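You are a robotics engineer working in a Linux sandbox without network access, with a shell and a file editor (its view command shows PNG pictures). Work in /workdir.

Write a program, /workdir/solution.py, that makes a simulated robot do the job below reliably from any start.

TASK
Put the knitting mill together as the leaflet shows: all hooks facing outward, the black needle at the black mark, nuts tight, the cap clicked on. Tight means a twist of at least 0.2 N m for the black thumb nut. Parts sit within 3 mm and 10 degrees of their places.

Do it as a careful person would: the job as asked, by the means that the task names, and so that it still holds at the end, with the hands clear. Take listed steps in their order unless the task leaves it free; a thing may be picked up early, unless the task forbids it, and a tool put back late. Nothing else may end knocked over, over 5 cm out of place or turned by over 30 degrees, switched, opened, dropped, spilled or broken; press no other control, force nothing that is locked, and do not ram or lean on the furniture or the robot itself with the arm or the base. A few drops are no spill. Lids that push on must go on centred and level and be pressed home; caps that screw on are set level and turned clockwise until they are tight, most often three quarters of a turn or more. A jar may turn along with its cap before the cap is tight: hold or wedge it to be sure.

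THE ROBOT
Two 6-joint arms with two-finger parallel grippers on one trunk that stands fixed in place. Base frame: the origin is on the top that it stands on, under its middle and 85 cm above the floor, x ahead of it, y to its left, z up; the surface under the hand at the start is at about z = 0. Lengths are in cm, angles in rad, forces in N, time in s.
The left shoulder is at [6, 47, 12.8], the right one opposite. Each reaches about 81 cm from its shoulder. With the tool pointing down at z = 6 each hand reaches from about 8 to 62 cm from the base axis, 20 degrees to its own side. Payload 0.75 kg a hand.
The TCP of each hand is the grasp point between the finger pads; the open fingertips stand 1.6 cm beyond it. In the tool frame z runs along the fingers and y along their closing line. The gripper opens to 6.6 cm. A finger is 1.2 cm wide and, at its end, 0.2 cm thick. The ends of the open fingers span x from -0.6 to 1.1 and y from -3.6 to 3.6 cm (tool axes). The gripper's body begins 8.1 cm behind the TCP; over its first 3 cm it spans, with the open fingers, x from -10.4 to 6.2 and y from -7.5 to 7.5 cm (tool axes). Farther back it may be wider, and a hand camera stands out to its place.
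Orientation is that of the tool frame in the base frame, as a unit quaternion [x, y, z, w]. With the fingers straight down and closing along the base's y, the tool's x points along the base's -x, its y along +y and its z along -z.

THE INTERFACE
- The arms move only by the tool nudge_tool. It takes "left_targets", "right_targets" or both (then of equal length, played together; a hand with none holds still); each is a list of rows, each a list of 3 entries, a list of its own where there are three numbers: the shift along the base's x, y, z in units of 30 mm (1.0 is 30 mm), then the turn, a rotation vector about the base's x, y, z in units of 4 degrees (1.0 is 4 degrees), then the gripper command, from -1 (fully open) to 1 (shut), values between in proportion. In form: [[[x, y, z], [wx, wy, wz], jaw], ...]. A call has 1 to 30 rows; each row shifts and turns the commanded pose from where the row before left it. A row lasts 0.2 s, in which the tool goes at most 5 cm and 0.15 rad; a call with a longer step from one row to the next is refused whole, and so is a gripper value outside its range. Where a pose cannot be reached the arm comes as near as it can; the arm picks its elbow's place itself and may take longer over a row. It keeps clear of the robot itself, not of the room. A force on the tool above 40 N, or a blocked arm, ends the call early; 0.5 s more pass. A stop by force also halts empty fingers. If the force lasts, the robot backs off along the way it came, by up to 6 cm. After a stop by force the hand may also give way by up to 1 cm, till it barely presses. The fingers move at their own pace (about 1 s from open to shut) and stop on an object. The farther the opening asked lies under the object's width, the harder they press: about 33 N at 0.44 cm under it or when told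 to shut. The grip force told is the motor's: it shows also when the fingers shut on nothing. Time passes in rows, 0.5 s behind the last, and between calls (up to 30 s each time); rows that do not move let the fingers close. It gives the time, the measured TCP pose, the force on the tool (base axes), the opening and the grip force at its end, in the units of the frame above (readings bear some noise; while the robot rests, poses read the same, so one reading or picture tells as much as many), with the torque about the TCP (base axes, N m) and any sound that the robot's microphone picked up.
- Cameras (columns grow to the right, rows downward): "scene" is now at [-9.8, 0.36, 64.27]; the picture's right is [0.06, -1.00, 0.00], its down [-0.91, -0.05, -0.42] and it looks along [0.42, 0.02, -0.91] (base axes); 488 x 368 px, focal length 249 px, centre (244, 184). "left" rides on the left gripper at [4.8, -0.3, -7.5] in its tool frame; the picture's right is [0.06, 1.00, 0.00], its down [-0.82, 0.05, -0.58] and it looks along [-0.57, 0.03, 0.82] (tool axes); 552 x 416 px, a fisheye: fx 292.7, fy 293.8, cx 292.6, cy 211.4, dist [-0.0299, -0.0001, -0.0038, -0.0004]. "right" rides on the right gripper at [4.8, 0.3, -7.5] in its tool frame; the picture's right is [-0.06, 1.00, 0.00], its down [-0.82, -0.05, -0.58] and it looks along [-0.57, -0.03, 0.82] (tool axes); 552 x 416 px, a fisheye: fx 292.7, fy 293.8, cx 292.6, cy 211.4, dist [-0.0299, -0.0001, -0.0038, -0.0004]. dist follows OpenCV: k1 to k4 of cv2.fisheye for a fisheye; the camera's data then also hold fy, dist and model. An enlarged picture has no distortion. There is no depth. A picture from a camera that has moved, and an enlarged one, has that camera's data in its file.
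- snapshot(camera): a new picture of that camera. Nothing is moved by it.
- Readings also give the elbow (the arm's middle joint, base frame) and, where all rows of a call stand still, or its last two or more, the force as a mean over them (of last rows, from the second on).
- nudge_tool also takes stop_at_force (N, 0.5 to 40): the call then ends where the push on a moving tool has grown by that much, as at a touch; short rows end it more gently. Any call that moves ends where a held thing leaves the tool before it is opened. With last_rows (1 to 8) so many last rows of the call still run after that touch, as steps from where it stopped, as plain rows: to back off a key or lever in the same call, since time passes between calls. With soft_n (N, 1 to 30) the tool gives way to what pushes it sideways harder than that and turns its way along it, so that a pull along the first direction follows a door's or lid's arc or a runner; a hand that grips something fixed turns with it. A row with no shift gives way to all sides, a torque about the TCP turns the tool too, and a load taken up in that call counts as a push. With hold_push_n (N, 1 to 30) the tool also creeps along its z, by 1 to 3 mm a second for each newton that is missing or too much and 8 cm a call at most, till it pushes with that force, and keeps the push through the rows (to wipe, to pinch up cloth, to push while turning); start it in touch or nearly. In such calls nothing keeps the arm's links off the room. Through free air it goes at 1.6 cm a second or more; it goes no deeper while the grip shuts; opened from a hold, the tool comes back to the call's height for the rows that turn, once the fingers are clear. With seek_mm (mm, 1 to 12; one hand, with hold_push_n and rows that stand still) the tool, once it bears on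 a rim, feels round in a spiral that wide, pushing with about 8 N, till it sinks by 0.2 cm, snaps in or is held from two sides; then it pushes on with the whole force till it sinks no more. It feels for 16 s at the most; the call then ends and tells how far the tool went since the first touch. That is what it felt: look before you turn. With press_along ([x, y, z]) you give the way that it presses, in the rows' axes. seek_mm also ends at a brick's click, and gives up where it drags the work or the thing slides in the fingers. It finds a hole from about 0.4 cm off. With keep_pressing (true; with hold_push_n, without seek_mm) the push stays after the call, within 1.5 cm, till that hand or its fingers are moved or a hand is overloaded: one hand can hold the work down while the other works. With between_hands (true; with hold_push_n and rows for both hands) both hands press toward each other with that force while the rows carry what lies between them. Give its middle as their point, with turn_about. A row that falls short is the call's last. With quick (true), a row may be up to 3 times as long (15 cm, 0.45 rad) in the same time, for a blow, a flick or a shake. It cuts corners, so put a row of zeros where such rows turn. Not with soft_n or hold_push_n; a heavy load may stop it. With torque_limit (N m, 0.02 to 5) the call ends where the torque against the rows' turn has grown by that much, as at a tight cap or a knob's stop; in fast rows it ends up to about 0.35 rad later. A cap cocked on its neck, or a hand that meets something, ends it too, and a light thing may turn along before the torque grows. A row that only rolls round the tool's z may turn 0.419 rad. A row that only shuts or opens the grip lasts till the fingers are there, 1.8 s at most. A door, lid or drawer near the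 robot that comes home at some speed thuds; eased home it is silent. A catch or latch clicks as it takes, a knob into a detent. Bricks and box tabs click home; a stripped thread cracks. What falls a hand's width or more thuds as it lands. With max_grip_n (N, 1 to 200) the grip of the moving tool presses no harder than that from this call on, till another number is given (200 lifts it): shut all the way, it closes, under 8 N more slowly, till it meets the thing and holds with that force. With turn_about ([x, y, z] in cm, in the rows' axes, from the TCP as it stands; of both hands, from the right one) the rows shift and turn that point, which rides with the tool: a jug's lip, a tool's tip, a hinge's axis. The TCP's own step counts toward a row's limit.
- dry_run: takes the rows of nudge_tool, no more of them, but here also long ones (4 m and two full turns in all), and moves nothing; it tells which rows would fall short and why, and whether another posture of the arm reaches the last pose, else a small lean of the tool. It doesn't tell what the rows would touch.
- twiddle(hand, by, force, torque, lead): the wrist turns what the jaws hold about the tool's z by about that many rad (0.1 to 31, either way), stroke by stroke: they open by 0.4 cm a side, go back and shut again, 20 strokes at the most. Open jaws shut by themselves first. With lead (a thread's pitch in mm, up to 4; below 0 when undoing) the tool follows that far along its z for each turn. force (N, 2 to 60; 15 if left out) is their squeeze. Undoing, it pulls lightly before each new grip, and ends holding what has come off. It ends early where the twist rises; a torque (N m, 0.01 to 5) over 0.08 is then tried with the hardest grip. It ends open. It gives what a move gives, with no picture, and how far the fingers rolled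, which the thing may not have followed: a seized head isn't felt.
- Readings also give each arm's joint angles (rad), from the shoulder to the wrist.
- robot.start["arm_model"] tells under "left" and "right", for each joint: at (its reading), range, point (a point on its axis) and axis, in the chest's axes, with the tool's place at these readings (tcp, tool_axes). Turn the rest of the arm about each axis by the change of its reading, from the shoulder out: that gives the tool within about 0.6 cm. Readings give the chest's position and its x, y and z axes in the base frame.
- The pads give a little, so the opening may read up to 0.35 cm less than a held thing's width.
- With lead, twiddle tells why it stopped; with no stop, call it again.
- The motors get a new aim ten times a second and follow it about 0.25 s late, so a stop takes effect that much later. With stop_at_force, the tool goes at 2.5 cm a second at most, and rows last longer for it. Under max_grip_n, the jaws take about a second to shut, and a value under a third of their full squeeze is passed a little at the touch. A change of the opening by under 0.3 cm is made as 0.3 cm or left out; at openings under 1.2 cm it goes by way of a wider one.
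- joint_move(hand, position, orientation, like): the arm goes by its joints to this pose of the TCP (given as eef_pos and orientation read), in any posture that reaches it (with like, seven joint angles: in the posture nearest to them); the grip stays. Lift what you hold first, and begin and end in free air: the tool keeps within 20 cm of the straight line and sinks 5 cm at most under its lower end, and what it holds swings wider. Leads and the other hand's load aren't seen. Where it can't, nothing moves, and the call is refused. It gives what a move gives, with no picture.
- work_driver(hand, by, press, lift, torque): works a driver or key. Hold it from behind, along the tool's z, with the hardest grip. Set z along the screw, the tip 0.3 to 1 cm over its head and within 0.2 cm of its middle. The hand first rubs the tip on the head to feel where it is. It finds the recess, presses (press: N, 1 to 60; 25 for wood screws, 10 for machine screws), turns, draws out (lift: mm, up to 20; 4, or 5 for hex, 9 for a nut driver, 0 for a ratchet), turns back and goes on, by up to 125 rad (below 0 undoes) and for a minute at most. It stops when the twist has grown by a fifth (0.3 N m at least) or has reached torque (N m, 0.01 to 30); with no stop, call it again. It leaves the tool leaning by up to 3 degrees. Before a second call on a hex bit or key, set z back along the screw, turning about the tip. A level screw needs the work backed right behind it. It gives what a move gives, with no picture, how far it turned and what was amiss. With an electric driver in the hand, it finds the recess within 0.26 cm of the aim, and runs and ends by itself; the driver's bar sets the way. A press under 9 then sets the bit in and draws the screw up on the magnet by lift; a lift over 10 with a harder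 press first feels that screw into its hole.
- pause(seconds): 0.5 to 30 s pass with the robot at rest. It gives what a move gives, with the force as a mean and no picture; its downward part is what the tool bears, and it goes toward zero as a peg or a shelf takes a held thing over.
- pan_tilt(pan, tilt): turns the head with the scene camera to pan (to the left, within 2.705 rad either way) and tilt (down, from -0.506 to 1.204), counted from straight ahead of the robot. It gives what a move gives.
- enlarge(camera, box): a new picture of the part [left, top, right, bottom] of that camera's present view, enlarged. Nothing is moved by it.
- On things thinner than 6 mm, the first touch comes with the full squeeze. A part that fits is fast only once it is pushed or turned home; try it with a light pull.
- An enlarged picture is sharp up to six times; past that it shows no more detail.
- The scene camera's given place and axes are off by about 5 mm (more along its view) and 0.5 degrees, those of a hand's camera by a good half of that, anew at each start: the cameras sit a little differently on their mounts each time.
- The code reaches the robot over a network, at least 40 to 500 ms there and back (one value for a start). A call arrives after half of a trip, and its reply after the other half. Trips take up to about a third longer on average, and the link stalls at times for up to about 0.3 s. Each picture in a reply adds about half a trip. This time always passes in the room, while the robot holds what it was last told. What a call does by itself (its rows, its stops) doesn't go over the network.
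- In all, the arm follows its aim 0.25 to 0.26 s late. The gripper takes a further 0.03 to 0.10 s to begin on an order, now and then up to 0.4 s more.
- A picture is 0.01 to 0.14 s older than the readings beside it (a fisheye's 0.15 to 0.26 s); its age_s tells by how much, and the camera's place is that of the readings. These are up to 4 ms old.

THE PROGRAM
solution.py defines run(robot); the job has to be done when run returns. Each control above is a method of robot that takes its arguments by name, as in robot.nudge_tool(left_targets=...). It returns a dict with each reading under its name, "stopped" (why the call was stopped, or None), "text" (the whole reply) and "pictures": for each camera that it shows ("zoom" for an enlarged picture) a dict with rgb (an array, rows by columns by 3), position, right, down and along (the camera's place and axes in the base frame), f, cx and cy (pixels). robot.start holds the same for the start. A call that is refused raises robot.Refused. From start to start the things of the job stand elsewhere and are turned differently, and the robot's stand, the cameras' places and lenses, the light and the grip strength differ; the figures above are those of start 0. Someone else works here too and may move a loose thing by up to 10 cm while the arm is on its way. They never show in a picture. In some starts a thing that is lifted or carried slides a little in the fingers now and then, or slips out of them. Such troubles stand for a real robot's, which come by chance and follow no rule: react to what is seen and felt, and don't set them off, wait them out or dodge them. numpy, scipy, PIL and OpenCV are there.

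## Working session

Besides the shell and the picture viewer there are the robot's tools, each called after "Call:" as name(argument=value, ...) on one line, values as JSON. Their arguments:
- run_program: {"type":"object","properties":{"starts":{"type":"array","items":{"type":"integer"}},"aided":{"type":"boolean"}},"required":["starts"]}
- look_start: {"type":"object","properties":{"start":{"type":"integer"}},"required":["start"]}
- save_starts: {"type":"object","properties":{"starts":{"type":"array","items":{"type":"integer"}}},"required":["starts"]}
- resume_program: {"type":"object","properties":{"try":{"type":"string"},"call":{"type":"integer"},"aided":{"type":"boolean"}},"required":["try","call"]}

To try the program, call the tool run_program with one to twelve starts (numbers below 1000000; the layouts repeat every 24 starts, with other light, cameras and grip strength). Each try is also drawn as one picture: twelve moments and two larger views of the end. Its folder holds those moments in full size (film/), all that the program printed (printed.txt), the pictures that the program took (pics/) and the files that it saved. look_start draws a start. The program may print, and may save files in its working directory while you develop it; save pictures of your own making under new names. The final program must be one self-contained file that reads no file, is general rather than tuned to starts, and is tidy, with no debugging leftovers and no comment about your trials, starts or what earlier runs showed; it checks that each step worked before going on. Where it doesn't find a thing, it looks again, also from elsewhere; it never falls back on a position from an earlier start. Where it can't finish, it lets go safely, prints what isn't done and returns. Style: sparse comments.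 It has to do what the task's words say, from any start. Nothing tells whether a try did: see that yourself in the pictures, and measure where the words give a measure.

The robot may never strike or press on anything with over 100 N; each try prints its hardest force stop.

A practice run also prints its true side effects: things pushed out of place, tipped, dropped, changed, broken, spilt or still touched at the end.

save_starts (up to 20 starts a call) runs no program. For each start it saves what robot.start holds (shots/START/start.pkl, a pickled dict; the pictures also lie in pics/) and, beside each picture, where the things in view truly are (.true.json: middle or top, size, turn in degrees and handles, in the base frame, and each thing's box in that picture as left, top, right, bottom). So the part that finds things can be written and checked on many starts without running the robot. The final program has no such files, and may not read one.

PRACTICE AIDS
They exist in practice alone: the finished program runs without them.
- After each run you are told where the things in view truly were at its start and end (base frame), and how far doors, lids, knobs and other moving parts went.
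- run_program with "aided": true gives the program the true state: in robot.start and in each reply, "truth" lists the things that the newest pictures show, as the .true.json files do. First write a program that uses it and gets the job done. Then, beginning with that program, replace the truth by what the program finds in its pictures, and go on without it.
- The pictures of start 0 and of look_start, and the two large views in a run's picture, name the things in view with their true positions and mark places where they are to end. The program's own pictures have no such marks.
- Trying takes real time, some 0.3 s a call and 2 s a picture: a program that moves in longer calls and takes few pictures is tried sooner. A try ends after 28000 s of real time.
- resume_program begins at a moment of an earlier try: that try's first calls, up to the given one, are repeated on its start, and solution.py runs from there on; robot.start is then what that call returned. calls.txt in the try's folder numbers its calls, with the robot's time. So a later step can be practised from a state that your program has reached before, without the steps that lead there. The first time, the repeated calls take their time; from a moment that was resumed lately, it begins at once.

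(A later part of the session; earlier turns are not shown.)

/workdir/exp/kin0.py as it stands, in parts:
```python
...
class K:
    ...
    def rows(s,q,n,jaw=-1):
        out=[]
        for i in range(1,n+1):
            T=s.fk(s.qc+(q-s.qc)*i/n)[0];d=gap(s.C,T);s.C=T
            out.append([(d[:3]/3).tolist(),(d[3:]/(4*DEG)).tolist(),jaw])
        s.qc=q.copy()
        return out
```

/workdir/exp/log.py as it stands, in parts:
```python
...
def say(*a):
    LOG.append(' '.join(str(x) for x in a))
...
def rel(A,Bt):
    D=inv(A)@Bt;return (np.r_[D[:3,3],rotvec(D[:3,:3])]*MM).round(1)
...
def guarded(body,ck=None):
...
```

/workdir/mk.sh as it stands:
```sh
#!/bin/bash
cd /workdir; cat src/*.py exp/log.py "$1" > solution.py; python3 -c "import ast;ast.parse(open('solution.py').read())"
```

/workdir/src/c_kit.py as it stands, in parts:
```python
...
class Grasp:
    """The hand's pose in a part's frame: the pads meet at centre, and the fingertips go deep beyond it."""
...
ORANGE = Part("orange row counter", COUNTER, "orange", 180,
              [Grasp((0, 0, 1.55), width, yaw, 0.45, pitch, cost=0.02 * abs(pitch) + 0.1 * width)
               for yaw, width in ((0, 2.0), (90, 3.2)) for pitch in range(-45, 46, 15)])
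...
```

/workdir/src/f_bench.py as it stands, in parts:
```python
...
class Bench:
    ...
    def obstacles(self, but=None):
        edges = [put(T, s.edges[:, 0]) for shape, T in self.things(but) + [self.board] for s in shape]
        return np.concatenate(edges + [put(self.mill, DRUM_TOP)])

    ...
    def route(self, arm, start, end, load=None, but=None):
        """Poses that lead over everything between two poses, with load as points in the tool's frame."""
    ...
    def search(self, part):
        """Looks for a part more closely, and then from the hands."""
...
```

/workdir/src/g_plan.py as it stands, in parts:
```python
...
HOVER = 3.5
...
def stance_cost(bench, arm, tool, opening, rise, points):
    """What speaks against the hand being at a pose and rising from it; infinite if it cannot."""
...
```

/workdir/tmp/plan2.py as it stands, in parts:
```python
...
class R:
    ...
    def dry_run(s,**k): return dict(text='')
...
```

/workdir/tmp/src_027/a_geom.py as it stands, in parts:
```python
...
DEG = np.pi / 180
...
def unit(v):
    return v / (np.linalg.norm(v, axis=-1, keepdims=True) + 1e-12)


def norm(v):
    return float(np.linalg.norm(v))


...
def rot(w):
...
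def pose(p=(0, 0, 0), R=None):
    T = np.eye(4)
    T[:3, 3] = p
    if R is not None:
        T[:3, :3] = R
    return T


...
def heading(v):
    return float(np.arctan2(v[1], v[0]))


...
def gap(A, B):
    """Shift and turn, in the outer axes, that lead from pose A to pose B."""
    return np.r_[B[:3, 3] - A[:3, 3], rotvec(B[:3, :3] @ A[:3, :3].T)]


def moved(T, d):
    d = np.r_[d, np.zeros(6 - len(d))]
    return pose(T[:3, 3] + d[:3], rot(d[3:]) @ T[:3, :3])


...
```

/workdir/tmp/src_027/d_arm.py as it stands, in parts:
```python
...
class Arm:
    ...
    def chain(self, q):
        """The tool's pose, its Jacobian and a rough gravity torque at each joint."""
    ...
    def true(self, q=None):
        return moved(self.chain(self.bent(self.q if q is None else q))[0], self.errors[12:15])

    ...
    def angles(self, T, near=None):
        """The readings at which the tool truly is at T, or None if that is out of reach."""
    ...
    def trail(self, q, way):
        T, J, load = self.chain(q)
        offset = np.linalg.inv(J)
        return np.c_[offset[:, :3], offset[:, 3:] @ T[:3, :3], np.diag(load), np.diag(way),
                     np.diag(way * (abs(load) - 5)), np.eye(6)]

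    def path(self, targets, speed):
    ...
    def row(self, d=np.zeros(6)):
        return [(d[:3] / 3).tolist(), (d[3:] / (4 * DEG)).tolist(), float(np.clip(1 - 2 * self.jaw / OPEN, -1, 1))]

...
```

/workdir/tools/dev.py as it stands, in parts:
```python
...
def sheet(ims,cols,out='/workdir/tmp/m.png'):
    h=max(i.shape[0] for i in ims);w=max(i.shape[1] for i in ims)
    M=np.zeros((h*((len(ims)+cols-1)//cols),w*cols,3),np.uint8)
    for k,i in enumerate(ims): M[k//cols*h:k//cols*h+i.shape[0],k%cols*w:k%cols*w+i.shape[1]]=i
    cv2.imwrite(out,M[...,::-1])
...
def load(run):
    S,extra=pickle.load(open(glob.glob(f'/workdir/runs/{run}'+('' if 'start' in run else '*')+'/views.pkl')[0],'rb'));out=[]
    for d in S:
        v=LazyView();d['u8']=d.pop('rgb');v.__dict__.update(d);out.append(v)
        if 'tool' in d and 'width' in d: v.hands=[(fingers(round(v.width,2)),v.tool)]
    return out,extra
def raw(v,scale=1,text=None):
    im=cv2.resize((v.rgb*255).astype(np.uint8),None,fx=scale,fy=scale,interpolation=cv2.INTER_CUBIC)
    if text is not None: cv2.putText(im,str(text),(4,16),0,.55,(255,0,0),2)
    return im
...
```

```bash
cd /workdir; awk '/^== 4 /{f=1} /^== 5 /{f=0} f' runs/030_start16/log.txt | cut -c1-170; awk '/^== 13 /{f=1} /^== 14 /{f=0} f' runs/030_start18/log.txt | cut -c1-170
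```

```text
== 4 black needle left cost 0.64 t 486.9 call 268  yaw/lean [(0, 0), (-2, 0)]
   [52 black needle]
  inspect 0.63 0.61 0.85 [-1.2  1.4  0.2  0.3  0.8  0. ]
    sink 0.9 [[-0.3, -0.1, 9.0]] [-0.2  0.1  0.1]
    sink 0.0 [[-0.1, 0.5, -0.4]] [0.1 0.1 0.1]
  at grasp [ 0.1  0.1  0.2 -0.1  0.1 -0. ]
  width 0.53 [ 0.   0.2 -0.3 -0.1  0.1 -0. ]
   [53 wide]
   [54 black needle]
   mill 0.68 n 534 [-0.   0.6  0.5  0.   0.1 -0. ]
  in hand 0.69 0.85 [ 0.1  0.5 -0.6  0.7  0.4  0.3] slid 0.69 [ 0.4  0.5 -2.   0.7 -0.7  0.3] width 0.53
    sink 0.5 [[0.4, -2.2, 6.7]] [ 0.4 -0.  -0.1]
    sink 0.0 [[0.6, -0.3, 0.8]] [0.  0.1 0.3]
    sink 0.0 [[0.2, -0.6, -0.9]] [ 0.1 -0.2 -0.2]
    sink 0.0 [[-0.1, 0.8, -1.4]] [-0.  -0.1 -0.1]
    sink 0.0 [[-0.1, 0.8, -1.6]] [-0.   0.1 -0. ]
    sink 0.0 [[0.5, -1.0, -1.9]] [ 0.1  0.1 -0. ]
   lower 2.25 [ 0.8 -0.8 25.5 -0.4 -0.1  0. ] [5.0, -19.2, 4.2] []
   lower 1.15 [ 0.3 -3.4 25.4 -1.7 -0.4 -0. ] [2.4, -11.2, 23.6] []
   [55 stuck]
   [56 wide]
   [57 black needle]
   mill 0.66 n 543 [ 0.2  0.4  0.6 -0.   0.1  0. ]
  in hand 0.67 0.90 [-0.5 -1.4  0.1 -1.2  1.2 -0.2] slid 0.67 [-0.5 -1.4  0.3 -1.2  1.3 -0.1] width 0.53
    sink 0.5 [[0.9, 0.6, 4.9]] [-0.1 -0.1  0.1]
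    sink 0.0 [[-1.4, 1.0, -2.0]] [-0.   0.1  0. ]
    sink 0.0 [[-0.0, 1.9, -2.5]] [-0.2  0.1  0. ]
    sink 0.0 [[0.4, -0.3, -1.2]] [ 0.1 -0.  -0.1]
   lower 2.25 [ 0.8 -2.  25.8 -0.5 -0.2 -0.3] [3.5, -10.4, 15.3] []
   lower 1.15 [ 0.6 -4.2 25.7 -1.5 -0.3  0. ] [3.9, -9.8, 24.5] []
   [58 stuck]
   [59 wide]
   [60 black needle]
   mill 0.65 n 522 [-0.   0.2  0.2 -0.1  0.2  0.1]
  in hand 0.65 0.81 [ 0.4 -1.6 -1.  -1.3 -0.2  0.1] slid 0.65 [ 0.7 -1.6 -1.9 -1.3 -0.9 -0.1] width 0.53
    sink 0.5 [[0.8, -1.4, 5.5]] [ 0.2  0.1 -0. ]
    sink 0.0 [[1.3, -0.1, 1.0]] [ 0.  -0.2 -0. ]
    sink 0.0 [[-1.6, -0.0, -1.1]] [ 0.1  0.3 -0.1]
    sink 0.0 [[-1.0, -0.6, -1.3]] [ 0.1  0.2 -0.1]
    sink 0.0 [[-0.2, 0.3, -1.6]] [ 0.  -0.1  0.2]
   lower 2.25 [-0.1 -0.6 24.8 -0.3 -0.1  0. ] [0.1, -7.3, 13.1] []
   lower 1.15 [ 0.4 -2.4 24.7 -1.2 -0.3  0. ] [1.7, -9.2, 21.9] []
   [61 stuck]
   [62 wide]
   [63 black needle]
   mill 0.63 n 536 [-0.2  0.2  0.5 -0.   0.1  0. ]
  in hand 0.75 0.88 [-0.1 -1.6  0.4 -1.4  0.9 -0.3] slid 0.75 [-0.1 -1.6  0.7 -1.4  0.9 -0.4] width 0.53
    sink 0.5 [[0.7, -0.5, 5.7]] [0.  0.1 0.1]
    sink 0.0 [[-0.0, -0.2, -0.3]] [-0.  -0.2  0. ]
   lower 2.25 [ 0.2  0.5 21.7  0.  -0.1 -0.1] [0.6, -3.6, 5.0] []
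   lower 1.15 [ 0.   0.6 12.  -0.2 -0.1  0. ] [0.7, -4.3, 5.2] []
   lower 0.00 [ 0.2  0.6  0.2  0.1 -0.1  0.1] [-0.1, -3.7, 5.7] []
   lower -0.30 [ 0.3  0.1 -0.3 -0.1 -0.1  0.1] [1.9, -9.5, 13.6] []
   [64 black needle]
  check 0.52 0.72 0.95 [ 0.3  0.3 -0.7 -0.  -0.  -0.1]
# ck seat 5 call 321
== 13 blue needle left cost 0.50 t 908.6 call 510  yaw/lean [(0, 0), (-92, 0)]
   [90 blue needle]
  inspect 0.66 0.50 0.72 [-0.4  0.6 -0.  -0.  -0.1  0.6]
    sink 0.9 [[0.1, 0.1, 8.8]] [-0.1 -0.1 -0.1]
    sink 0.0 [[0.0, 0.4, 0.0]] [ 0.3 -0.2 -0.1]
  at grasp [-0.2 -0.4 -0.6 -0.4 -0.2  0. ]
  width 0.55 [-0.6  0.1 -1.8 -0.   0.2  0. ]
   [91 wide]
   [92 blue needle]
   mill 0.62 n 384 [-0.1  0.1 -0.3 -0.   0.2 -0. ]
  in hand 0.58 0.57 [ 0.3  0.3 -0.4  0.5 -0.1  0.3] slid 0.58 [ 0.2  0.3 -0.5  0.5 -0.1  0.3] width 0.55
    sink 0.5 [[0.8, -0.2, 3.9]] [ 0.1  0.  -0.2]
    sink 0.0 [[0.8, 0.1, 2.0]] [-0.1  0.   0. ]
    sink 0.0 [[-0.6, 0.9, -1.2]] [0.1 0.1 0.1]
    sink 0.0 [[-0.7, 0.4, -1.5]] [0.1 0.1 0.1]
    sink 0.0 [[-0.2, -0.2, -2.6]] [ 0.   0.1 -0.2]
    sink 0.0 [[0.4, -1.1, -2.1]] [-0.1 -0.1 -0.2]
   lower 2.25 [ 0.6 -2.1 25.7 -0.3 -0.2  0.1] [6.7, -15.4, 1.8] []
   lower 1.15 [ 1.1 -4.  24.7 -1.6 -0.7  0.1] [-2.0, 2.8, 16.7] []
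   [93 stuck]
   [94 wide]
   [95 blue needle]
   mill 0.64 n 399 [-0.  -0.  -0.6 -0.1  0.1 -0.1]
  in hand 0.54 0.54 [ 2.3  0.7 -0.4  0.9 -2.1  0.6] slid 0.56 [ 1.7  0.7 -0.1  0.9 -1.5  0.7] width 0.55
    sink 0.5 [[-0.3, -1.1, 5.6]] [-0.2 -0.1  0.2]
    sink 0.0 [[-1.1, 0.8, -1.4]] [ 0.  -0.1 -0.1]
    sink 0.0 [[-0.1, 1.6, -2.5]] [-0.   0.2 -0.1]
    sink 0.0 [[-0.1, 0.2, -2.7]] [ 0.1  0.1 -0.1]
    sink 0.0 [[1.2, -1.0, 0.7]] [-0.2 -0.1  0.2]
    sink 0.0 [[0.2, -1.5, 1.7]] [-0.1 -0.4 -0.1]
   lower 2.25 [-0.2 -1.1 25.  -0.   0.2 -0.2] [1.6, -2.8, 12.7] []
   lower 1.15 [ 0.7 -3.6 24.8 -1.2 -0.3 -0.2] [2.6, -6.6, 25.0] []
   [96 stuck]
   [97 wide]
   [98 blue needle]
   mill 0.62 n 395 [ 0.2  0.4 -0.5  0.   0.1 -0. ]
  in hand 0.59 0.63 [ 4.   1.2  0.4  1.4 -3.6  0.9] slid 0.59 [ 4.   1.2  0.4  1.4 -3.6  0.9] width 0.55
    sink 0.5 [[0.8, -0.8, 7.8]] [ 0.1 -0.1  0. ]
    sink 0.0 [[-0.7, -0.0, -1.9]] [-0.   0.3  0. ]
    sink 0.0 [[0.1, 0.6, -2.1]] [ 0.   0.2 -0.1]
   lower 2.25 [ 0.1  0.1 25.3 -0.2 -0.1  0.1] [2.4, -6.8, 15.7] []
   lower 1.15 [ 1.  -4.3 25.  -1.6 -0.5  0.1] [1.2, -6.2, 24.2] []
   [99 stuck]
   [100 wide]
   [101 blue needle]
   mill 0.62 n 398 [ 0.4  0.  -0.2 -0.1  0.  -0. ]
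  in hand 0.56 0.60 [ 7.2  1.4  1.4  1.5 -6.7  1.1] slid 0.57 [ 8.   1.5  2.1  1.6 -7.1  1.5] width 0.55
    sink 0.5 [[0.6, 1.3, 4.3]] [-0.   0.2  0.1]
    sink 0.0 [[-1.4, 0.3, -0.8]] [0.  0.  0.1]
    sink 0.0 [[-0.1, -0.3, -1.8]] [ 0.2 -0.2  0.1]
   lower 2.25 [-0.1  0.2 21.7 -0.1  0.1  0.4] [-1.1, 5.9, -0.2] []
   lower 1.15 [-0.6  0.  12.3 -0.2  0.1  0.1] [2.1, -2.3, 5.8] []
   lower 0.00 [-0.4 -0.2  0.9 -0.2  0.1  0.2] [-0.1, -1.5, 5.0] []
   lower -0.30 [-0.4 -0.5 -0.2 -0.3  0.1  0.2] [1.0, -1.6, 11.7] []
   [102 blue needle]
  check 0.58 0.76 0.72 [ 1.   0.7  1.2 -0.7 -0.1  1.1]
# ck seat 14 call 565
```

```bash
cd /workdir; cat > tmp/stall2.py <<'E'
import glob,re,sys,collections,json
import numpy as np
C=collections.Counter();rows=[]
for f in sorted(glob.glob('runs/027_start*/log.txt')+glob.glob('runs/03*_start*/log.txt')):
    L=open(f).read().split('\n');cur=None
    for i,l in enumerate(L):
        if l.startswith('=='): cur=l.split()[3]+' '+[w for w in l.split() if w in('left','right')][0]
        if l.strip().startswith('lower') and L[i-1].strip().startswith('sink'):
            j=i
            while L[j].strip().startswith('lower'): j+=1
            k=i-1
            while L[k].strip().startswith('sink'): k-=1
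            m=np.array(json.loads(re.search(r'\[\[.*\]\]',L[i-1])[0]))
            conv=np.linalg.norm(m[:,:2],axis=1).max()<0.62 and abs(m[:,2].mean())<2.5
            e=[float(x) for x in re.search(r'\[(.*?)\]',l)[1].split()]
            C[cur,bool(conv),'stuck' in L[j]]+=1
            if 'needle' in cur: rows.append((conv,'stuck' in L[j],i-1-k,np.hypot(*e[:2]),e[2],*e[:2]))
for k in sorted(C): print(k,C[k])
R=np.array(rows,float)
for n in range(2,7): print(n,(R[:,2]==n).sum(),R[R[:,2]==n,1].sum(),R[R[:,2]==n,3].mean().round(2))
print(np.histogram(R[R[:,1]==0,4],np.arange(19,27,.5)));print(R[R[:,1]==1].round(1))
E
python3 tmp/stall2.py
```

```text
('cap left', False, False) 1
('cap left', True, False) 1
('cap right', False, False) 4
('cap right', False, True) 3
('cap right', True, False) 25
('cap right', True, True) 4
('clamp right', False, False) 9
('clamp right', True, False) 10
('clamp right', True, True) 3
('crank left', False, False) 1
('crank left', True, False) 1
('crank right', False, False) 3
('crank right', True, False) 12
('gear left', False, False) 4
('gear left', True, False) 14
('needle left', False, False) 22
('needle left', False, True) 5
('needle left', True, False) 80
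('needle left', True, True) 4
('needle right', False, False) 36
('needle right', False, True) 1
('needle right', True, False) 66
('needle right', True, True) 2
('row left', True, False) 14
('row left', True, True) 1
('thumb left', False, False) 2
('thumb left', False, True) 1
('thumb left', True, False) 15
('thumb left', True, True) 5
('thumb right', False, False) 4
('thumb right', True, False) 15
('yarn left', False, False) 2
('yarn left', True, False) 23
2 63 2.0 0.63
3 30 1.0 0.65
4 22 1.0 0.68
5 24 2.0 0.76
6 77 6.0 0.74
(array([ 4,  1,  4, 11, 14, 23, 29, 39, 34, 18, 18,  4,  2,  1,  0]), array([19. , 19.5, 20. , 20.5, 21. , 21.5, 22. , 22.5, 23. , 23.5, 24. ,
       24.5, 25. , 25.5, 26. , 26.5]))
[[ 0.   1.   6.   2.2 25.2  1.1 -1.9]
 [ 0.   1.   6.   2.1 24.5  1.3 -1.6]
 [ 1.   1.   2.   1.8 24.6  0.6 -1.7]
 [ 1.   1.   5.   1.7 24.3  0.7  1.5]
 [ 0.   1.   6.   2.5 26.2 -1.3  2.1]
 [ 0.   1.   6.   1.1 25.5  0.8 -0.8]
 [ 1.   1.   4.   2.2 25.8  0.8 -2. ]
 [ 1.   1.   5.   0.6 24.8 -0.1 -0.6]
 [ 0.   1.   6.   2.2 25.7  0.6 -2.1]
 [ 0.   1.   6.   1.1 25.  -0.2 -1.1]
 [ 1.   1.   3.   0.1 25.3  0.1  0.1]
 [ 1.   1.   2.   1.2 23.4  0.2 -1.2]]
```

```bash
cd /workdir; cat > tmp/v1.py <<'E'
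exec(open('tools/dev.py').read())
V,ex=load('030_start28')
ims=[raw(V[i],1,str(i)+' '+V[i].tag) for i in (2,113,114)]
ims=[cv2.resize(i,(660,498)) for i in ims]
sheet(ims,2)
L=pickle.load(open('runs/030_start28/lag.pkl','rb'))
for l in L:
    if l[1] is 'anchor' or (isinstance(l[1],str)):
        if 'as far' in l[3] or 'meet' in l[3]: print(l[2],l[3])
E
python3 tmp/v1.py 2>&1 | head -30; grep -h "orange row counter \[" runs/0{27,29,30}_start*/log.txt | sort -u | awk '{print}' | grep -v spot | head -40
```

```text
/workdir/tmp/v1.py:8: SyntaxWarning: "is" with 'str' literal. Did you mean "=="?
  if l[1] is 'anchor' or (isinstance(l[1],str)):
orange row counter [   2.3  206.    -0.2    1.5    2.  -176.1]
orange row counter [  2.4 243.3  -0.2   1.1  -0.9  33.8]
orange row counter [  5.6 335.9  -0.2  -0.8  -2.4 156.7]
orange row counter [  5.7 336.1  -0.2  -0.8  -2.4 156.7]
orange row counter [  6.  336.6  -0.2  -0.8  -2.4 156.7]
orange row counter [  6.2 336.8  -0.2  -0.8  -2.4 156.7]
orange row counter [  6.6 337.4  -0.2  -0.8  -2.5 156.7]
orange row counter [  6.7 328.7  -0.1   0.1  -0.1  62.2]
orange row counter [  7.  337.2  -0.2  -0.5  -1.8 156.1]
orange row counter [  7.2 337.3  -0.2  -0.4  -1.9 156.3]
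orange row counter [  8.5 193.3  -0.2  -0.1  -1.5  78.6]
orange row counter [  9.5 253.9  -0.2  -0.2  -2.3 123.8]
orange row counter [ -0.3 239.4  -0.2   1.1  -0.8  35.2]
orange row counter [ -0.6 240.6  -0.2   1.3  -0.9  12.5]
orange row counter [ -4.9 234.6  -0.2   1.3  -0.8  14.6]
orange row counter [ -6.4 208.8  -0.2  -0.3  -1.7  97.6]
orange row counter [ 11.3 331.7  -0.1   0.1  -0.1  61.1]
orange row counter [ 16.1 344.9  -0.2  -0.9  -2.5 154.5]
orange row counter [ 16.1 345.   -0.2  -0.8  -2.4 154.4]
orange row counter [ 16.2 345.1  -0.2  -0.8  -2.4 154.4]
orange row counter [ 16.2 345.1  -0.2  -0.8  -2.4 154.5]
orange row counter [ 16.4 344.8  -0.2  -0.5  -1.8 154.6]
orange row counter [ 18.2 118.1  -0.2   0.8  -1.2  13.2]
orange row counter [ 19.  300.8   0.    1.4  -3.6  95. ]
orange row counter [ 19.6 163.7  -0.2  -0.4  -1.6 119.6]
orange row counter [ 20.6 291.1  -0.2  -0.9  -2.9 153.6]
orange row counter [ 23.7 304.1   0.    1.4  -3.6  93.7]
orange row counter [ 32.7 134.8  -0.1  -1.3  -1.7 144.4]
orange row counter [ 35.9 211.4  -0.2  -0.5  -1.9 121.9]
orange row counter [ 66.3 444.5  -0.2  -0.1  -1.6  73.2]
orange row counter [ 66.3 444.6  -0.2  -0.1  -1.6  73.2]
orange row counter [ 71.8 441.4  -0.2  -0.1  -1.6  72.1]
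```

View /workdir/tmp/m.png

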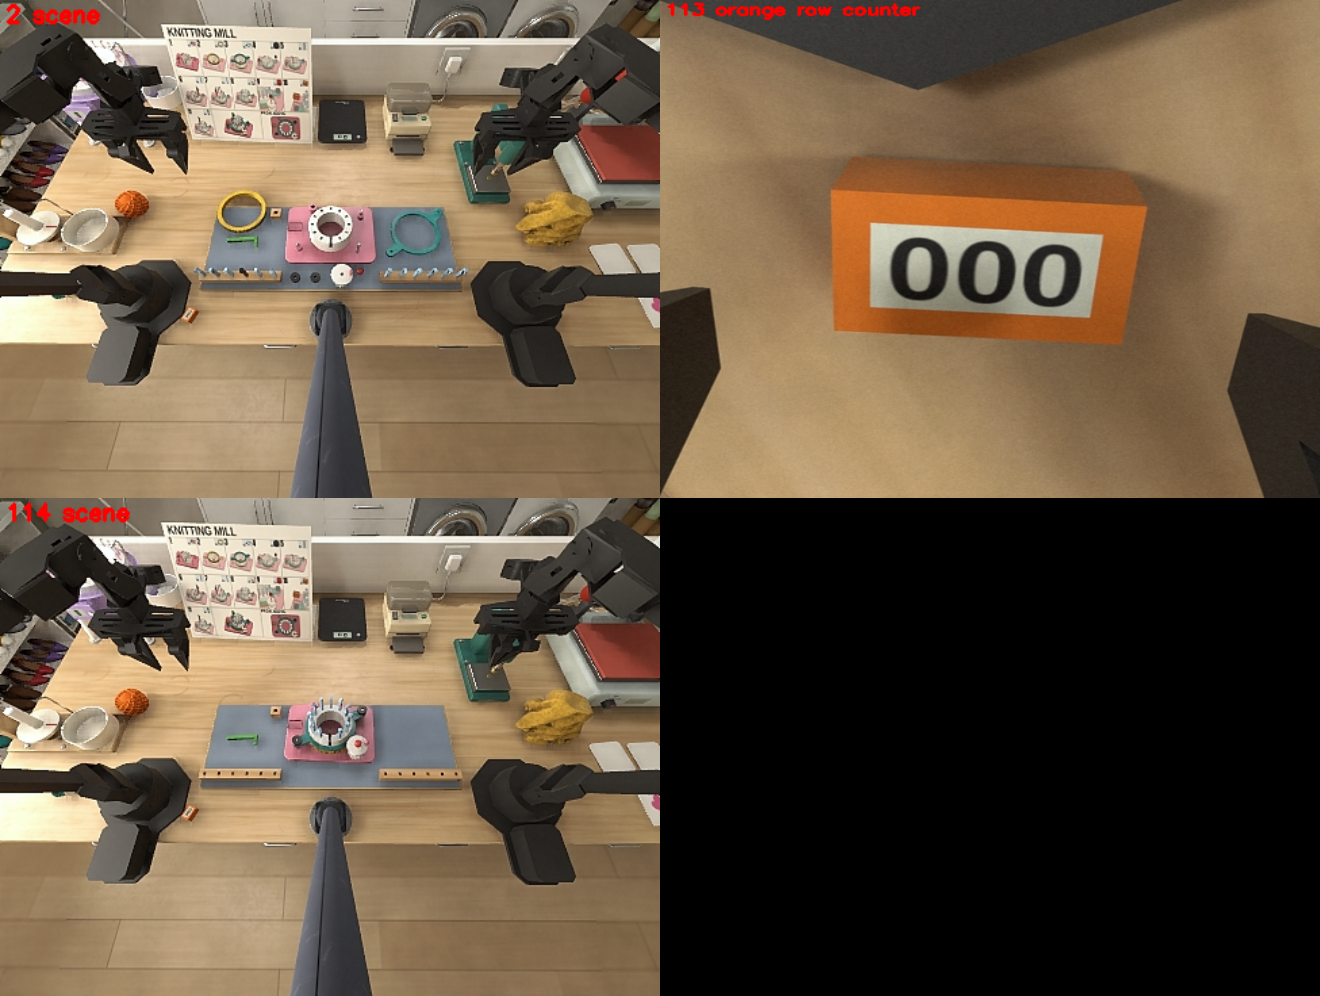

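```bash
cd /workdir; ls runs/030_start28 | head -30 | tr '\n' ' '; cat > exp/e30.py <<'E'
def body(B,robot):
    B.pieces=[p for p in B.pieces if p.part is ORANGE]
    if not B.pieces: B.search(ORANGE)
    piece=B.pieces[0];arm=B.arms[0];say(rel(np.eye(4),piece.T))
    points=B.obstacles(piece);first=True
    for g in ORANGE.grasps:
        for turn in ORANGE.turns:
            tool=piece.T@turn@g.T
            c=stance_cost(B,arm,tool,g.opening,HOVER,points)
            tag='w %.1f yaw %d lean %d cost %.2f'%(g.width,heading(-tool[:3,0])/DEG,np.arcsin(tool[2,0])/DEG,c+g.cost)
            if c==np.inf: say(tag,'q',arm.angles(tool));continue
            try: qs=arm.path(B.route(arm,arm.true(),tool),3)
            except Trouble as t: say(tag,t);continue
            qs=[qs[i] for i in np.linspace(0,len(qs)-1,16).round().astype(int)[1:]]
            inward=unit((arm.points[0]-tool[:3,3])*[1,1,0])
            more=[arm.angles(moved(tool,inward*d)) for d in np.arange(.4,4.1,.4)]
            qs+=[q for q in more if q is not None]
            poses=[arm.command]+[arm.chain(q+arm.trail(q,np.zeros(6))@arm.lag)[0] for q in qs]
            t=robot.dry_run(left_targets=[arm.row(gap(a,b)) for a,b in zip(poses,poses[1:])])['text']
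            say(tag,'q',arm.angles(tool),len(qs),t[:420] if first else t[:200]);first=False
run=guarded(body,'/workdir/runs/030_start28/ck50.pkl')
E
head -3 <(grep '# ck' runs/030_start28/log.txt)
```

```text
calls.txt ck188.pkl ck412.pkl ck439.pkl ck465.pkl ck489.pkl ck49.pkl ck510.pkl ck536.pkl ck563.pkl ck589.pkl ck613.pkl ck636.pkl ck658.pkl ck680.pkl ck704.pkl ck71.pkl ck734.pkl ck768.pkl ck786.pkl ck797.pkl ck814.pkl ck825.pkl ck842.pkl ck853.pkl ck870.pkl ck881.pkl ck899.pkl ck910.pkl ck96.pkl # ck seat 0 call 49
# ck seat 1 call 71
# ck seat 2 call 96
```

```bash
cd /workdir; sed -i 's/ck50/ck49/' exp/e30.py; ./mk.sh exp/e30.py
```

```text
(no output)
```

Call:
resume_program(try="030_start28", call=49)

```text
start 28: the program ran to its end; ended at 107 s after 17 calls; force stops 0; side effects: none; picture: runs/031_start28/film.png
truly, at the start (base frame, cm): yellow gear ring middle [31.6, 26.0, 1.6], turned 78.0 degrees; teal clamp ring middle [24.8, -24.0, 1.4], turned -50.0 degrees; black hook needle middle [11.0, 21.4, 4.5], turned 180.0 degrees; blue hook needle middle [11.0, 17.8, 4.5], turned 180.0 degrees; blue hook needle middle [11.0, 14.2, 4.5], turned 180.0 degrees; blue hook needle middle [11.0, -21.4, 4.5], turned 180.0 degrees; blue hook needle middle [11.0, -25.0, 4.5], turned 180.0 degrees; blue hook needle middle [11.0, -28.6, 4.5], turned 180.0 degrees; blue hook needle middle [11.0, -32.2, 4.5], turned 180.0 degrees; blue hook needle middle [11.0, 32.2, 4.5], turned 180.0 degrees; blue hook needle middle [11.0, 28.6, 4.5], turned 180.0 degrees; blue hook needle middle [11.0, 25.0, 4.5], turned 180.0 degrees; white crank wheel middle [10.9, -2.8, 4.2], turned -90.0 degrees; green yarn guide middle [21.2, 24.6, 1.5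], turned 4.0 degrees; orange row counter middle [1.6, 34.6, 1.1], turned 154.0 degrees; black thumb nut middle [11.1, 9.2, 1.7], turned -90.0 degrees
truly, at the end (base frame, cm): yellow gear ring middle [31.6, 26.0, 1.6], turned 78.0 degrees; teal clamp ring middle [24.8, -24.0, 1.4], turned -50.0 degrees; black hook needle middle [11.0, 21.4, 4.5], turned 180.0 degrees; blue hook needle middle [11.0, 17.8, 4.5], turned 180.0 degrees; blue hook needle middle [11.0, 14.2, 4.5], turned 180.0 degrees; blue hook needle middle [11.0, -14.2, 4.5], turned 180.0 degrees; blue hook needle middle [11.0, -17.8, 4.5], turned 180.0 degrees; blue hook needle middle [11.0, -21.4, 4.5], turned 180.0 degrees; blue hook needle middle [11.0, -25.0, 4.5], turned 180.0 degrees; blue hook needle middle [11.0, -28.6, 4.5], turned 180.0 degrees; blue hook needle middle [11.0, -32.2, 4.5], turned 180.0 degrees; blue hook needle middle [11.0, 32.2, 4.5], turned 180.0 degrees; blue hook needle middle [11.0, 28.6, 4.5], turned 180.0 degrees; blue hook needle middle [11.0, 25.0, 4.5], turned 180.0 degrees; white crank wheel middle [10.9, -2.8, 4.2], turned -90.0 degrees; green yarn guide middle [21.2, 24.6, 1.5], turned 4.0 degrees
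```

```bash
cd /workdir; cat runs/031_start28/log.txt | cut -c1-520
```

```text
[  6.3 343.4  -0.2  -0.5  -1.8 154.5]
w 2.0 yaw 153 lean 45 cost inf q [ 2.8  -0.02  2.68 -0.55  1.15 -0.38]
w 2.0 yaw -24 lean 44 cost inf q [1.15 0.02 2.62 0.49 1.19 0.37]
w 2.0 yaw 153 lean 30 cost 1.09 q [ 2.62 -0.25  2.73 -0.48  1.03 -0.64] 25 left hand would fall short: row 11, 12, 13, 14, 15, 16, 17, 18, 19, 20, 21, 22, 23, 24, 25 (row 11: the arm would meet the robot's body; short by 0.5 cm and 0.052 rad; no clear posture reaches the last pose from here)
w 2.0 yaw -24 lean 29 cost 1.06 q [ 1.3  -0.21  2.69  0.42  1.06  0.59] 25 left hand would fall short: row 11, 12, 13, 14, 15, 17, 18, 19, 20, 21, 22, 23, 24, 25 (row 11: the arm would meet the robot's body; short by 1.0 cm and 0.017 rad; no clear posture reaches the last po
w 2.0 yaw 154 lean 15 cost 0.78 q [ 2.34 -0.44  2.77 -0.3   0.92 -1.05] 25 left hand would fall short: row 12, 13, 14, 15, 16, 17, 18, 19, 20, 21, 22, 23, 24, 25 (row 12: the arm would meet the robot's body; short by 2.2 cm and 0.227 rad; no clear posture reaches the last po
w 2.0 yaw -25 lean 14 cost 0.75 q [ 1.55 -0.4   2.74  0.27  0.94  0.95] 25 left hand would fall short: row 12, 13, 14, 15, 17, 18, 19, 20, 21, 22, 23, 24, 25 (row 12: the arm would meet the robot's body; short by 4.6 cm and 0.07 rad; no clear posture reaches the last pose fr
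w 2.0 yaw 154 lean 0 cost 0.45 q [ 1.96 -0.5   2.77 -0.01  0.88 -1.61] 25 left hand would fall short: row 12, 13, 14, 15, 16, 17, 18, 19, 20, 21, 22, 23, 24, 25 (row 12: the arm would meet the robot's body; short by 1.7 cm and 0.192 rad; no clear posture reaches the last po
w 2.0 yaw -25 lean 0 cost 0.43 q [ 1.9  -0.5   2.77 -0.01  0.88  1.47] 25 left hand would fall short: row 12, 13, 14, 15, 17, 18, 19, 20, 22, 23, 24 (row 12: the arm would meet the robot's body; short by 2.7 cm and 0.035 rad; no clear posture reaches the last pose from here
w 2.0 yaw 154 lean -14 cost 0.94 q [ 1.6  -0.42  2.75  0.28  0.94 -2.15] 25 left hand would fall short: row 12, 13, 14, 15, 16, 17, 18, 19, 20, 21, 22, 23, 24, 25 (row 12: the arm would meet the robot's body; short by 1.4 cm and 0.157 rad; no clear posture reaches the last po
w 2.0 yaw -25 lean -15 cost 0.93 q [ 2.29 -0.45  2.77 -0.3   0.93  2.04] 25 left hand would fall short: row 12, 13, 14, 15, 19, 20 (row 12: the arm would meet the robot's body; short by 1.9 cm and 0.035 rad; no clear posture reaches the last pose from here)
w 2.0 yaw 155 lean -29 cost 1.36 q [ 1.33 -0.24  2.7   0.43  1.07 -2.52] 25 left hand would fall short: row 12, 13, 14, 15, 16, 17, 18, 19, 20, 21, 22, 23, 24, 25 (row 12: the arm would meet the robot's body; short by 0.9 cm and 0.105 rad; no clear posture reaches the last po
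w 2.0 yaw -26 lean -30 cost 1.37 q [ 2.59 -0.28  2.74 -0.48  1.04  2.46] 25 left hand would fall short: row 12, 13, 14, 15, 19, 20 (row 12: the arm would meet the robot's body; short by 1.8 cm and 0.052 rad; no clear posture reaches the last pose from here)
w 2.0 yaw 155 lean -44 cost inf q [ 1.16 -0.01  2.63  0.5   1.2  -2.75]
w 2.0 yaw -26 lean -45 cost 1.74 q [ 2.78 -0.05  2.68 -0.56  1.17  2.73] 25 left hand would fall short: row 12, 13, 14, 15, 19, 20, 25 (row 12: the arm would meet the robot's body; short by 1.4 cm and 0.052 rad; no clear posture reaches the last pose from here)
w 3.2 yaw -115 lean 46 cost inf q [ 1.97  0.21  2.34 -0.03  1.38 -0.01]
w 3.2 yaw 64 lean 43 cost inf q None
w 3.2 yaw -115 lean 31 cost 0.93 q [ 1.97 -0.01  2.47 -0.03  1.21 -0.02] 25 left hand would fall short: row 24, 25 (row 24: the arm would meet the robot's body; short by 0.4 cm and 0.0 rad; no clear posture reaches the last pose from here)
w 3.2 yaw 64 lean 28 cost inf q None
w 3.2 yaw -115 lean 16 cost 0.63 q [ 1.96 -0.24  2.61 -0.02  1.03 -0.04] 25 left hand would fall short: row 23, 24, 25 (row 23: the arm would meet the robot's body; short by 0.7 cm and 0.0 rad; no clear posture reaches the last pose from here)
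w 3.2 yaw 64 lean 13 cost 1.48 q [ 1.88 -0.8   2.93  0.04  0.75  2.98] 25 left hand would fall short: row 12, 13, 14, 15, 17, 18, 19, 20, 21, 22, 23, 24, 25 (row 12: the arm would meet the robot's body; short by 1.7 cm and 0.07 rad; no clear posture reaches the last pose fr
w 3.2 yaw -115 lean 1 cost 0.33 q [ 1.93 -0.48  2.76 -0.01  0.87 -0.07] 25 left hand would fall short: row 18, 19, 20, 21, 22, 23, 24, 25 (row 18: the arm would meet the robot's body; short by 0.4 cm and 0.0 rad; no clear posture reaches the last pose from here)
w 3.2 yaw 64 lean -1 cost inf q None
w 3.2 yaw -115 lean -13 cost 0.66 q [ 1.89 -0.75  2.91  0.04  0.73 -0.14] 25 left hand would fall short: row 15, 16, 17, 18, 19, 20, 21, 22, 23, 24, 25 (row 15: the arm would meet the robot's body; short by 2.5 cm and 0.0 rad; no clear posture reaches the last pose from here)
w 3.2 yaw 64 lean -16 cost inf q None
w 3.2 yaw -115 lean -28 cost 1.51 q [ 1.72 -1.09  3.06  0.21  0.68 -0.41] 15 left hand would fall short: row 13, 14, 15 (row 13: the arm would meet the robot's body; short by 0.7 cm and 0.035 rad; no clear posture reaches the last pose from here; it does with the tool turned b
w 3.2 yaw 64 lean -31 cost inf q None
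w 3.2 yaw -115 lean -43 cost inf q None
w 3.2 yaw 64 lean -46 cost inf q None
```

```bash
cd /workdir; cat > exp/e30.py <<'E'
def body(B,robot):
    arm=B.arms[0];B.pieces=[]
    for x,y in ((1.6,34.6),(3.6,34),(-0.6,35),(1,32),(2,29)):
        say('--- at',x,y,'radial',round(heading(np.array([x,y])-arm.points[0,:2])/DEG))
        for lean in (0,15,30,40):
            out=[]
            for yaw in range(-195,-14,15):
                g=Grasp((0,0,1.55),2.0,0,0.45,lean);tool=pose([x,y,0],rot(Z*yaw*DEG))@g.T
                c=stance_cost(B,arm,tool,3.4,HOVER,B.obstacles())
                try: qs=arm.path(B.route(arm,arm.true(),tool),3)
                except Trouble as t: out.append('   T  ');continue
                qs=[qs[i] for i in np.linspace(0,len(qs)-1,16).round().astype(int)[1:]]
                inward=unit((arm.points[0]-tool[:3,3])*[1,1,0])
                more=[arm.angles(moved(tool,inward*d)) for d in np.arange(.4,4.1,.4)]
                qs+=[q for q in more if q is not None]
                poses=[arm.command]+[arm.chain(q+arm.trail(q,np.zeros(6))@arm.lag)[0] for q in qs]
                t=robot.dry_run(left_targets=[arm.row(gap(a,b)) for a,b in zip(poses,poses[1:])])['text']
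                m=re.search(r'fall short: row (\d+)',t);n=int(m[1]) if m else 26
                out.append(('%5.1f'%((n-16)*.4) if n>15 else '  r%d'%n)+('!' if c==np.inf else ' '))
            say('lean %2d'%lean,' '.join(out))
        say('yaw    ',' '.join('%5d '%a for a in range(-195,-14,15)))
run=guarded(body,'/workdir/runs/030_start28/ck49.pkl')
E
./mk.sh exp/e30.py
```

```text
(no output)
```

Call:
resume_program(try="030_start28", call=49)

```text
start 28: the program ran to its end; ended at 148 s after 233 calls; force stops 0; side effects: none; picture: runs/032_start28/film.png
truly, at the start (base frame, cm): yellow gear ring middle [31.6, 26.0, 1.6], turned 78.0 degrees; teal clamp ring middle [24.8, -24.0, 1.4], turned -50.0 degrees; black hook needle middle [11.0, 21.4, 4.5], turned 180.0 degrees; blue hook needle middle [11.0, 17.8, 4.5], turned 180.0 degrees; blue hook needle middle [11.0, 14.2, 4.5], turned 180.0 degrees; blue hook needle middle [11.0, -21.4, 4.5], turned 180.0 degrees; blue hook needle middle [11.0, -25.0, 4.5], turned 180.0 degrees; blue hook needle middle [11.0, -28.6, 4.5], turned 180.0 degrees; blue hook needle middle [11.0, -32.2, 4.5], turned 180.0 degrees; blue hook needle middle [11.0, 32.2, 4.5], turned 180.0 degrees; blue hook needle middle [11.0, 28.6, 4.5], turned 180.0 degrees; blue hook needle middle [11.0, 25.0, 4.5], turned 180.0 degrees; white crank wheel middle [10.9, -2.8, 4.2], turned -90.0 degrees; green yarn guide middle [21.2, 24.6, 1.5], turned 4.0 degrees; orange row counter middle [1.6, 34.6, 1.1], turned 154.0 degrees; black thumb nut middle [11.1, 9.2, 1.7], turned -90.0 degrees
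truly, at the end (base frame, cm): yellow gear ring middle [31.6, 26.0, 1.6], turned 78.0 degrees; teal clamp ring middle [24.8, -24.0, 1.4], turned -50.0 degrees; black hook needle middle [11.0, 21.4, 4.5], turned 180.0 degrees; blue hook needle middle [11.0, 17.8, 4.5], turned 180.0 degrees; blue hook needle middle [11.0, 14.2, 4.5], turned 180.0 degrees; blue hook needle middle [11.0, -14.2, 4.5], turned 180.0 degrees; blue hook needle middle [11.0, -17.8, 4.5], turned 180.0 degrees; blue hook needle middle [11.0, -21.4, 4.5], turned 180.0 degrees; blue hook needle middle [11.0, -25.0, 4.5], turned 180.0 degrees; blue hook needle middle [11.0, -28.6, 4.5], turned 180.0 degrees; blue hook needle middle [11.0, -32.2, 4.5], turned 180.0 degrees; blue hook needle middle [11.0, 32.2, 4.5], turned 180.0 degrees; blue hook needle middle [11.0, 28.6, 4.5], turned 180.0 degrees; blue hook needle middle [11.0, 25.0, 4.5], turned 180.0 degrees; white crank wheel middle [10.9, -2.8, 4.2], turned -90.0 degrees; green yarn guide middle [21.2, 24.6, 1.5], turned 4.0 degrees
```

```bash
cd /workdir; cat runs/032_start28/log.txt | cut -c1-200; python3 - <<'E'
import json,glob
out=[]
for n in range(20):
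    for f in glob.glob(f'shots/{n}/pics/*scene*.true.json'):
        d=json.load(open(f));d=d.get('things',d) if isinstance(d,dict) else d
        for t in d:
            if 'counter' in t['name']: out.append((n,t.get('centre') or t.get('middle'),t.get('turn') or t.get('turned') or [v for k,v in t.items() if 'turn' in k or 'yaw' in k]))
for o in out: print(o)
E
```

```text
--- at 1.6 34.6 radial -110
lean  0   r12    r12    r12    r12    r12    r15    0.8    r14    r13    r12    r12    r12    r12 
lean 15   r12    r12    r12    r12    r13    r13    r14    r14    r13    r12    r12    r12    r12 
lean 30   r12    r12    r12    r12    r12     T      T     r13    r12    r12    r12    r12    r12 
lean 40   r12    r12    r12    r12     T      T      T      T      T      T     r12    r12    r12 
yaw      -195   -180   -165   -150   -135   -120   -105    -90    -75    -60    -45    -30    -15 
--- at 3.6 34 radial -100
lean  0   r12    r12    r12    r12    r13    r14    r15    1.2    r15    r13    r13    r12    r12 
lean 15   r12    r12    r12    r12    r13    r13    r14    r14    r13    r13    r13    r13    r12 
lean 30   r12    r12    r12    r12    r13    r13     T      T     r13    r13    r13    r13    r12 
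lean 40   r12    r12    r12    r12    r13     T      T      T      T     r12    r12    r13    r12 
yaw      -195   -180   -165   -150   -135   -120   -105    -90    -75    -60    -45    -30    -15 
--- at -0.6 35 radial -119
lean  0   r12    r12    r12    r12    r15    1.2    r15    r14    r12    r12    r11    r11    r12 
lean 15   r12    r12    r12    r12    r13    r15    r14    r13    r12    r12    r12    r12    r12 
lean 30   r12    r12    r12    r12    r13     T      T     r12    r12    r12    r12    r12    r12 
lean 40   r12    r12    r12    r12     T      T      T      T      T      T     r12    r12    r12 
yaw      -195   -180   -165   -150   -135   -120   -105    -90    -75    -60    -45    -30    -15 
--- at 1 32 radial -108
lean  0   r13    r13    r14    r15    0.8    2.0    3.2    2.4    0.8    r15    r14    r13    r13 
lean 15   r14    r13    r14    r14    r15    r15    r15    r15    r14    r14    r13    r13    r13 
lean 30   r14    r13    r13    r13    r14    r15    r14    r15    r14    r14    r13    r13    r13 
lean 40   r14    r13    r13    r13    r13     T      T      T     r13    r13    r13    r13    r13 
yaw      -195   -180   -165   -150   -135   -120   -105    -90    -75    -60    -45    -30    -15 
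--- at 2 29 radial -103
lean  0   1.6    1.6    1.2    1.6    2.8    4.0    4.0    4.0    4.0    2.8    1.6    1.2    1.2 
lean 15   1.6    1.6    0.8    0.4    1.2    0.8    0.4    0.4    0.8    1.2    0.4    0.4    1.2 
lean 30   2.0    0.8    r15    r15    r15    r15    r15    r14    r15    r15    r15    r15    0.4 
lean 40   2.4    1.2    r15    r14    r14    r13     T      T     r14    r14    r14    r15    0.8 
yaw      -195   -180   -165   -150   -135   -120   -105    -90    -75    -60    -45    -30    -15 
(3, [3.3, 13.5, 1.1], [-36.0])
(6, [2.6, 29.2, 1.1], [81.0])
(9, [1.1, 33.2, 1.1], [61.0])
(10, [2.1, 19.2, 1.1], [119.0])
(13, [3.5, 16.2, 1.1], [-164.0])
```

```bash
cd /workdir; sed -i 's/for lean in (0,15,30,40)/for lean in (-15,-30,-40,-50)/; s/lean %2d/lean %3d/; s/yaw    /yaw     /' exp/e30.py; ./mk.sh exp/e30.py
```

```text
(no output)
```

Call:
resume_program(try="030_start28", call=49)

```text
start 28: the program ran to its end; ended at 146 s after 260 calls; force stops 0; side effects: none; picture: runs/033_start28/film.png
truly, at the start (base frame, cm): yellow gear ring middle [31.6, 26.0, 1.6], turned 78.0 degrees; teal clamp ring middle [24.8, -24.0, 1.4], turned -50.0 degrees; black hook needle middle [11.0, 21.4, 4.5], turned 180.0 degrees; blue hook needle middle [11.0, 17.8, 4.5], turned 180.0 degrees; blue hook needle middle [11.0, 14.2, 4.5], turned 180.0 degrees; blue hook needle middle [11.0, -21.4, 4.5], turned 180.0 degrees; blue hook needle middle [11.0, -25.0, 4.5], turned 180.0 degrees; blue hook needle middle [11.0, -28.6, 4.5], turned 180.0 degrees; blue hook needle middle [11.0, -32.2, 4.5], turned 180.0 degrees; blue hook needle middle [11.0, 32.2, 4.5], turned 180.0 degrees; blue hook needle middle [11.0, 28.6, 4.5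], turned 180.0 degrees; blue hook needle middle [11.0, 25.0, 4.5], turned 180.0 degrees; white crank wheel middle [10.9, -2.8, 4.2], turned -90.0 degrees; green yarn guide middle [21.2, 24.6, 1.5], turned 4.0 degrees; orange row counter middle [1.6, 34.6, 1.1], turned 154.0 degrees; black thumb nut middle [11.1, 9.2, 1.7], turned -90.0 degrees
truly, at the end (base frame, cm): yellow gear ring middle [31.6, 26.0, 1.6], turned 78.0 degrees; teal clamp ring middle [24.8, -24.0, 1.4], turned -50.0 degrees; black hook needle middle [11.0, 21.4, 4.5], turned 180.0 degrees; blue hook needle middle [11.0, 17.8, 4.5], turned 180.0 degrees; blue hook needle middle [11.0, 14.2, 4.5], turned 180.0 degrees; blue hook needle middle [11.0, -14.2, 4.5], turned 180.0 degrees; blue hook needle middle [11.0, -17.8, 4.5], turned 180.0 degrees; blue hook needle middle [11.0, -21.4, 4.5], turned 180.0 degrees; blue hook needle middle [11.0, -25.0, 4.5], turned 180.0 degrees; blue hook needle middle [11.0, -28.6, 4.5], turned 180.0 degrees; blue hook needle middle [11.0, -32.2, 4.5], turned 180.0 degrees; blue hook needle middle [11.0, 32.2, 4.5], turned 180.0 degrees; blue hook needle middle [11.0, 28.6, 4.5], turned 180.0 degrees; blue hook needle middle [11.0, 25.0, 4.5], turned 180.0 degrees; white crank wheel middle [10.9, -2.8, 4.2], turned -90.0 degrees; green yarn guide middle [21.2, 24.6, 1.5], turned 4.0 degrees
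```

```bash
cd /workdir; cat runs/033_start28/log.txt | cut -c1-200; ls shots/0/pics | head -20
```

```text
--- at 1.6 34.6 radial -110
lean -15   r12    r11    r12    r12    r15    1.2    2.4    1.6    r15    r13    r12    r11    r11 
lean -30   r11    r11    r12    r12    r12    2.0    3.2    2.4    1.2    r12    r12    r11    r11 
lean -40   r11    r11    r12    r12    r13    2.4    3.2    2.8!   1.6!   r12!   r12!   r11!   r11!
lean -50   r12!   r12!   r12!   r12!   r13!   2.8!   3.6!   3.2!   r14!   r12!   r12!   r12!   r12!
yaw       -195   -180   -165   -150   -135   -120   -105    -90    -75    -60    -45    -30    -15 
--- at 3.6 34 radial -100
lean -15   r12    r12    r12    r12    r13    0.4    1.6    2.8    1.6    r15    r13    r11    r12 
lean -30   r12    r12    r12    r12    r14    1.6    2.4    3.2    2.8    1.6    r13    r13    r11 
lean -40   r11    r12    r12    r12    r13    2.0    2.8!   3.6!   3.2!   2.0!   r13!   r13!   r11!
lean -50   r12!   r12!   r12!   r12!   r13!   2.0!   3.2!   4.0!   3.2!   2.4!   r13!   r12!   r11!
yaw       -195   -180   -165   -150   -135   -120   -105    -90    -75    -60    -45    -30    -15 
--- at -0.6 35 radial -119
lean -15   r12    r11    r12    r12    1.6    2.8    2.0    0.8    r12    r11    r11    r11    r11 
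lean -30   r11    r11    r12    r12    2.4    3.6    2.8    1.6    r13    r11    r11    r11    r11 
lean -40   r11    r11    r12    r12    2.8    3.6    3.2    2.0    r12!   r11!   r11!   r11!   r11!
lean -50   r12!   r12!   r12!   r12!   3.2!   4.0!   3.6!   2.4!   r13!   r12!   r12!   r12!   r12!
yaw       -195   -180   -165   -150   -135   -120   -105    -90    -75    -60    -45    -30    -15 
--- at 1 32 radial -108
lean -15   r13    r14    r15    0.8    2.4    3.6    4.0    4.0    3.2    1.2    r15    r13    r12 
lean -30   r13    r14    0.8    2.4    3.6    4.0    4.0    4.0    4.0    2.8    1.2    r14    r13 
lean -40   r12    r15    1.6    2.8    4.0    4.0    4.0    4.0!   4.0!   3.2!   2.0!   0.4!   r13!
lean -50   r14!   0.8!   2.0!   3.2!   4.0!   4.0!   4.0!   4.0!   4.0!   3.6!   2.0!   0.8!   r14!
yaw       -195   -180   -165   -150   -135   -120   -105    -90    -75    -60    -45    -30    -15 
--- at 2 29 radial -103
lean -15   1.6    1.6    2.0    2.8    4.0    4.0    4.0    4.0    4.0    4.0    3.6    2.0    1.6 
lean -30   0.8    2.0    2.8    4.0    4.0    4.0    4.0    4.0    4.0    4.0    4.0    3.2    2.0 
lean -40   0.4    2.4    3.6    4.0    4.0    4.0    4.0    4.0!   4.0!   4.0!   4.0!   4.0!   2.8!
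lean -50   0.8!   2.8!   4.0!   4.0!   4.0!   4.0!   4.0!   4.0!   4.0!   4.0!   4.0!   4.0!   2.8!
yaw       -195   -180   -165   -150   -135   -120   -105    -90    -75    -60    -45    -30    -15 
000_left.json
000_left.png
000_left.true.json
000_right.json
000_right.png
000_right.true.json
000_scene.json
000_scene.png
000_scene.true.json
```

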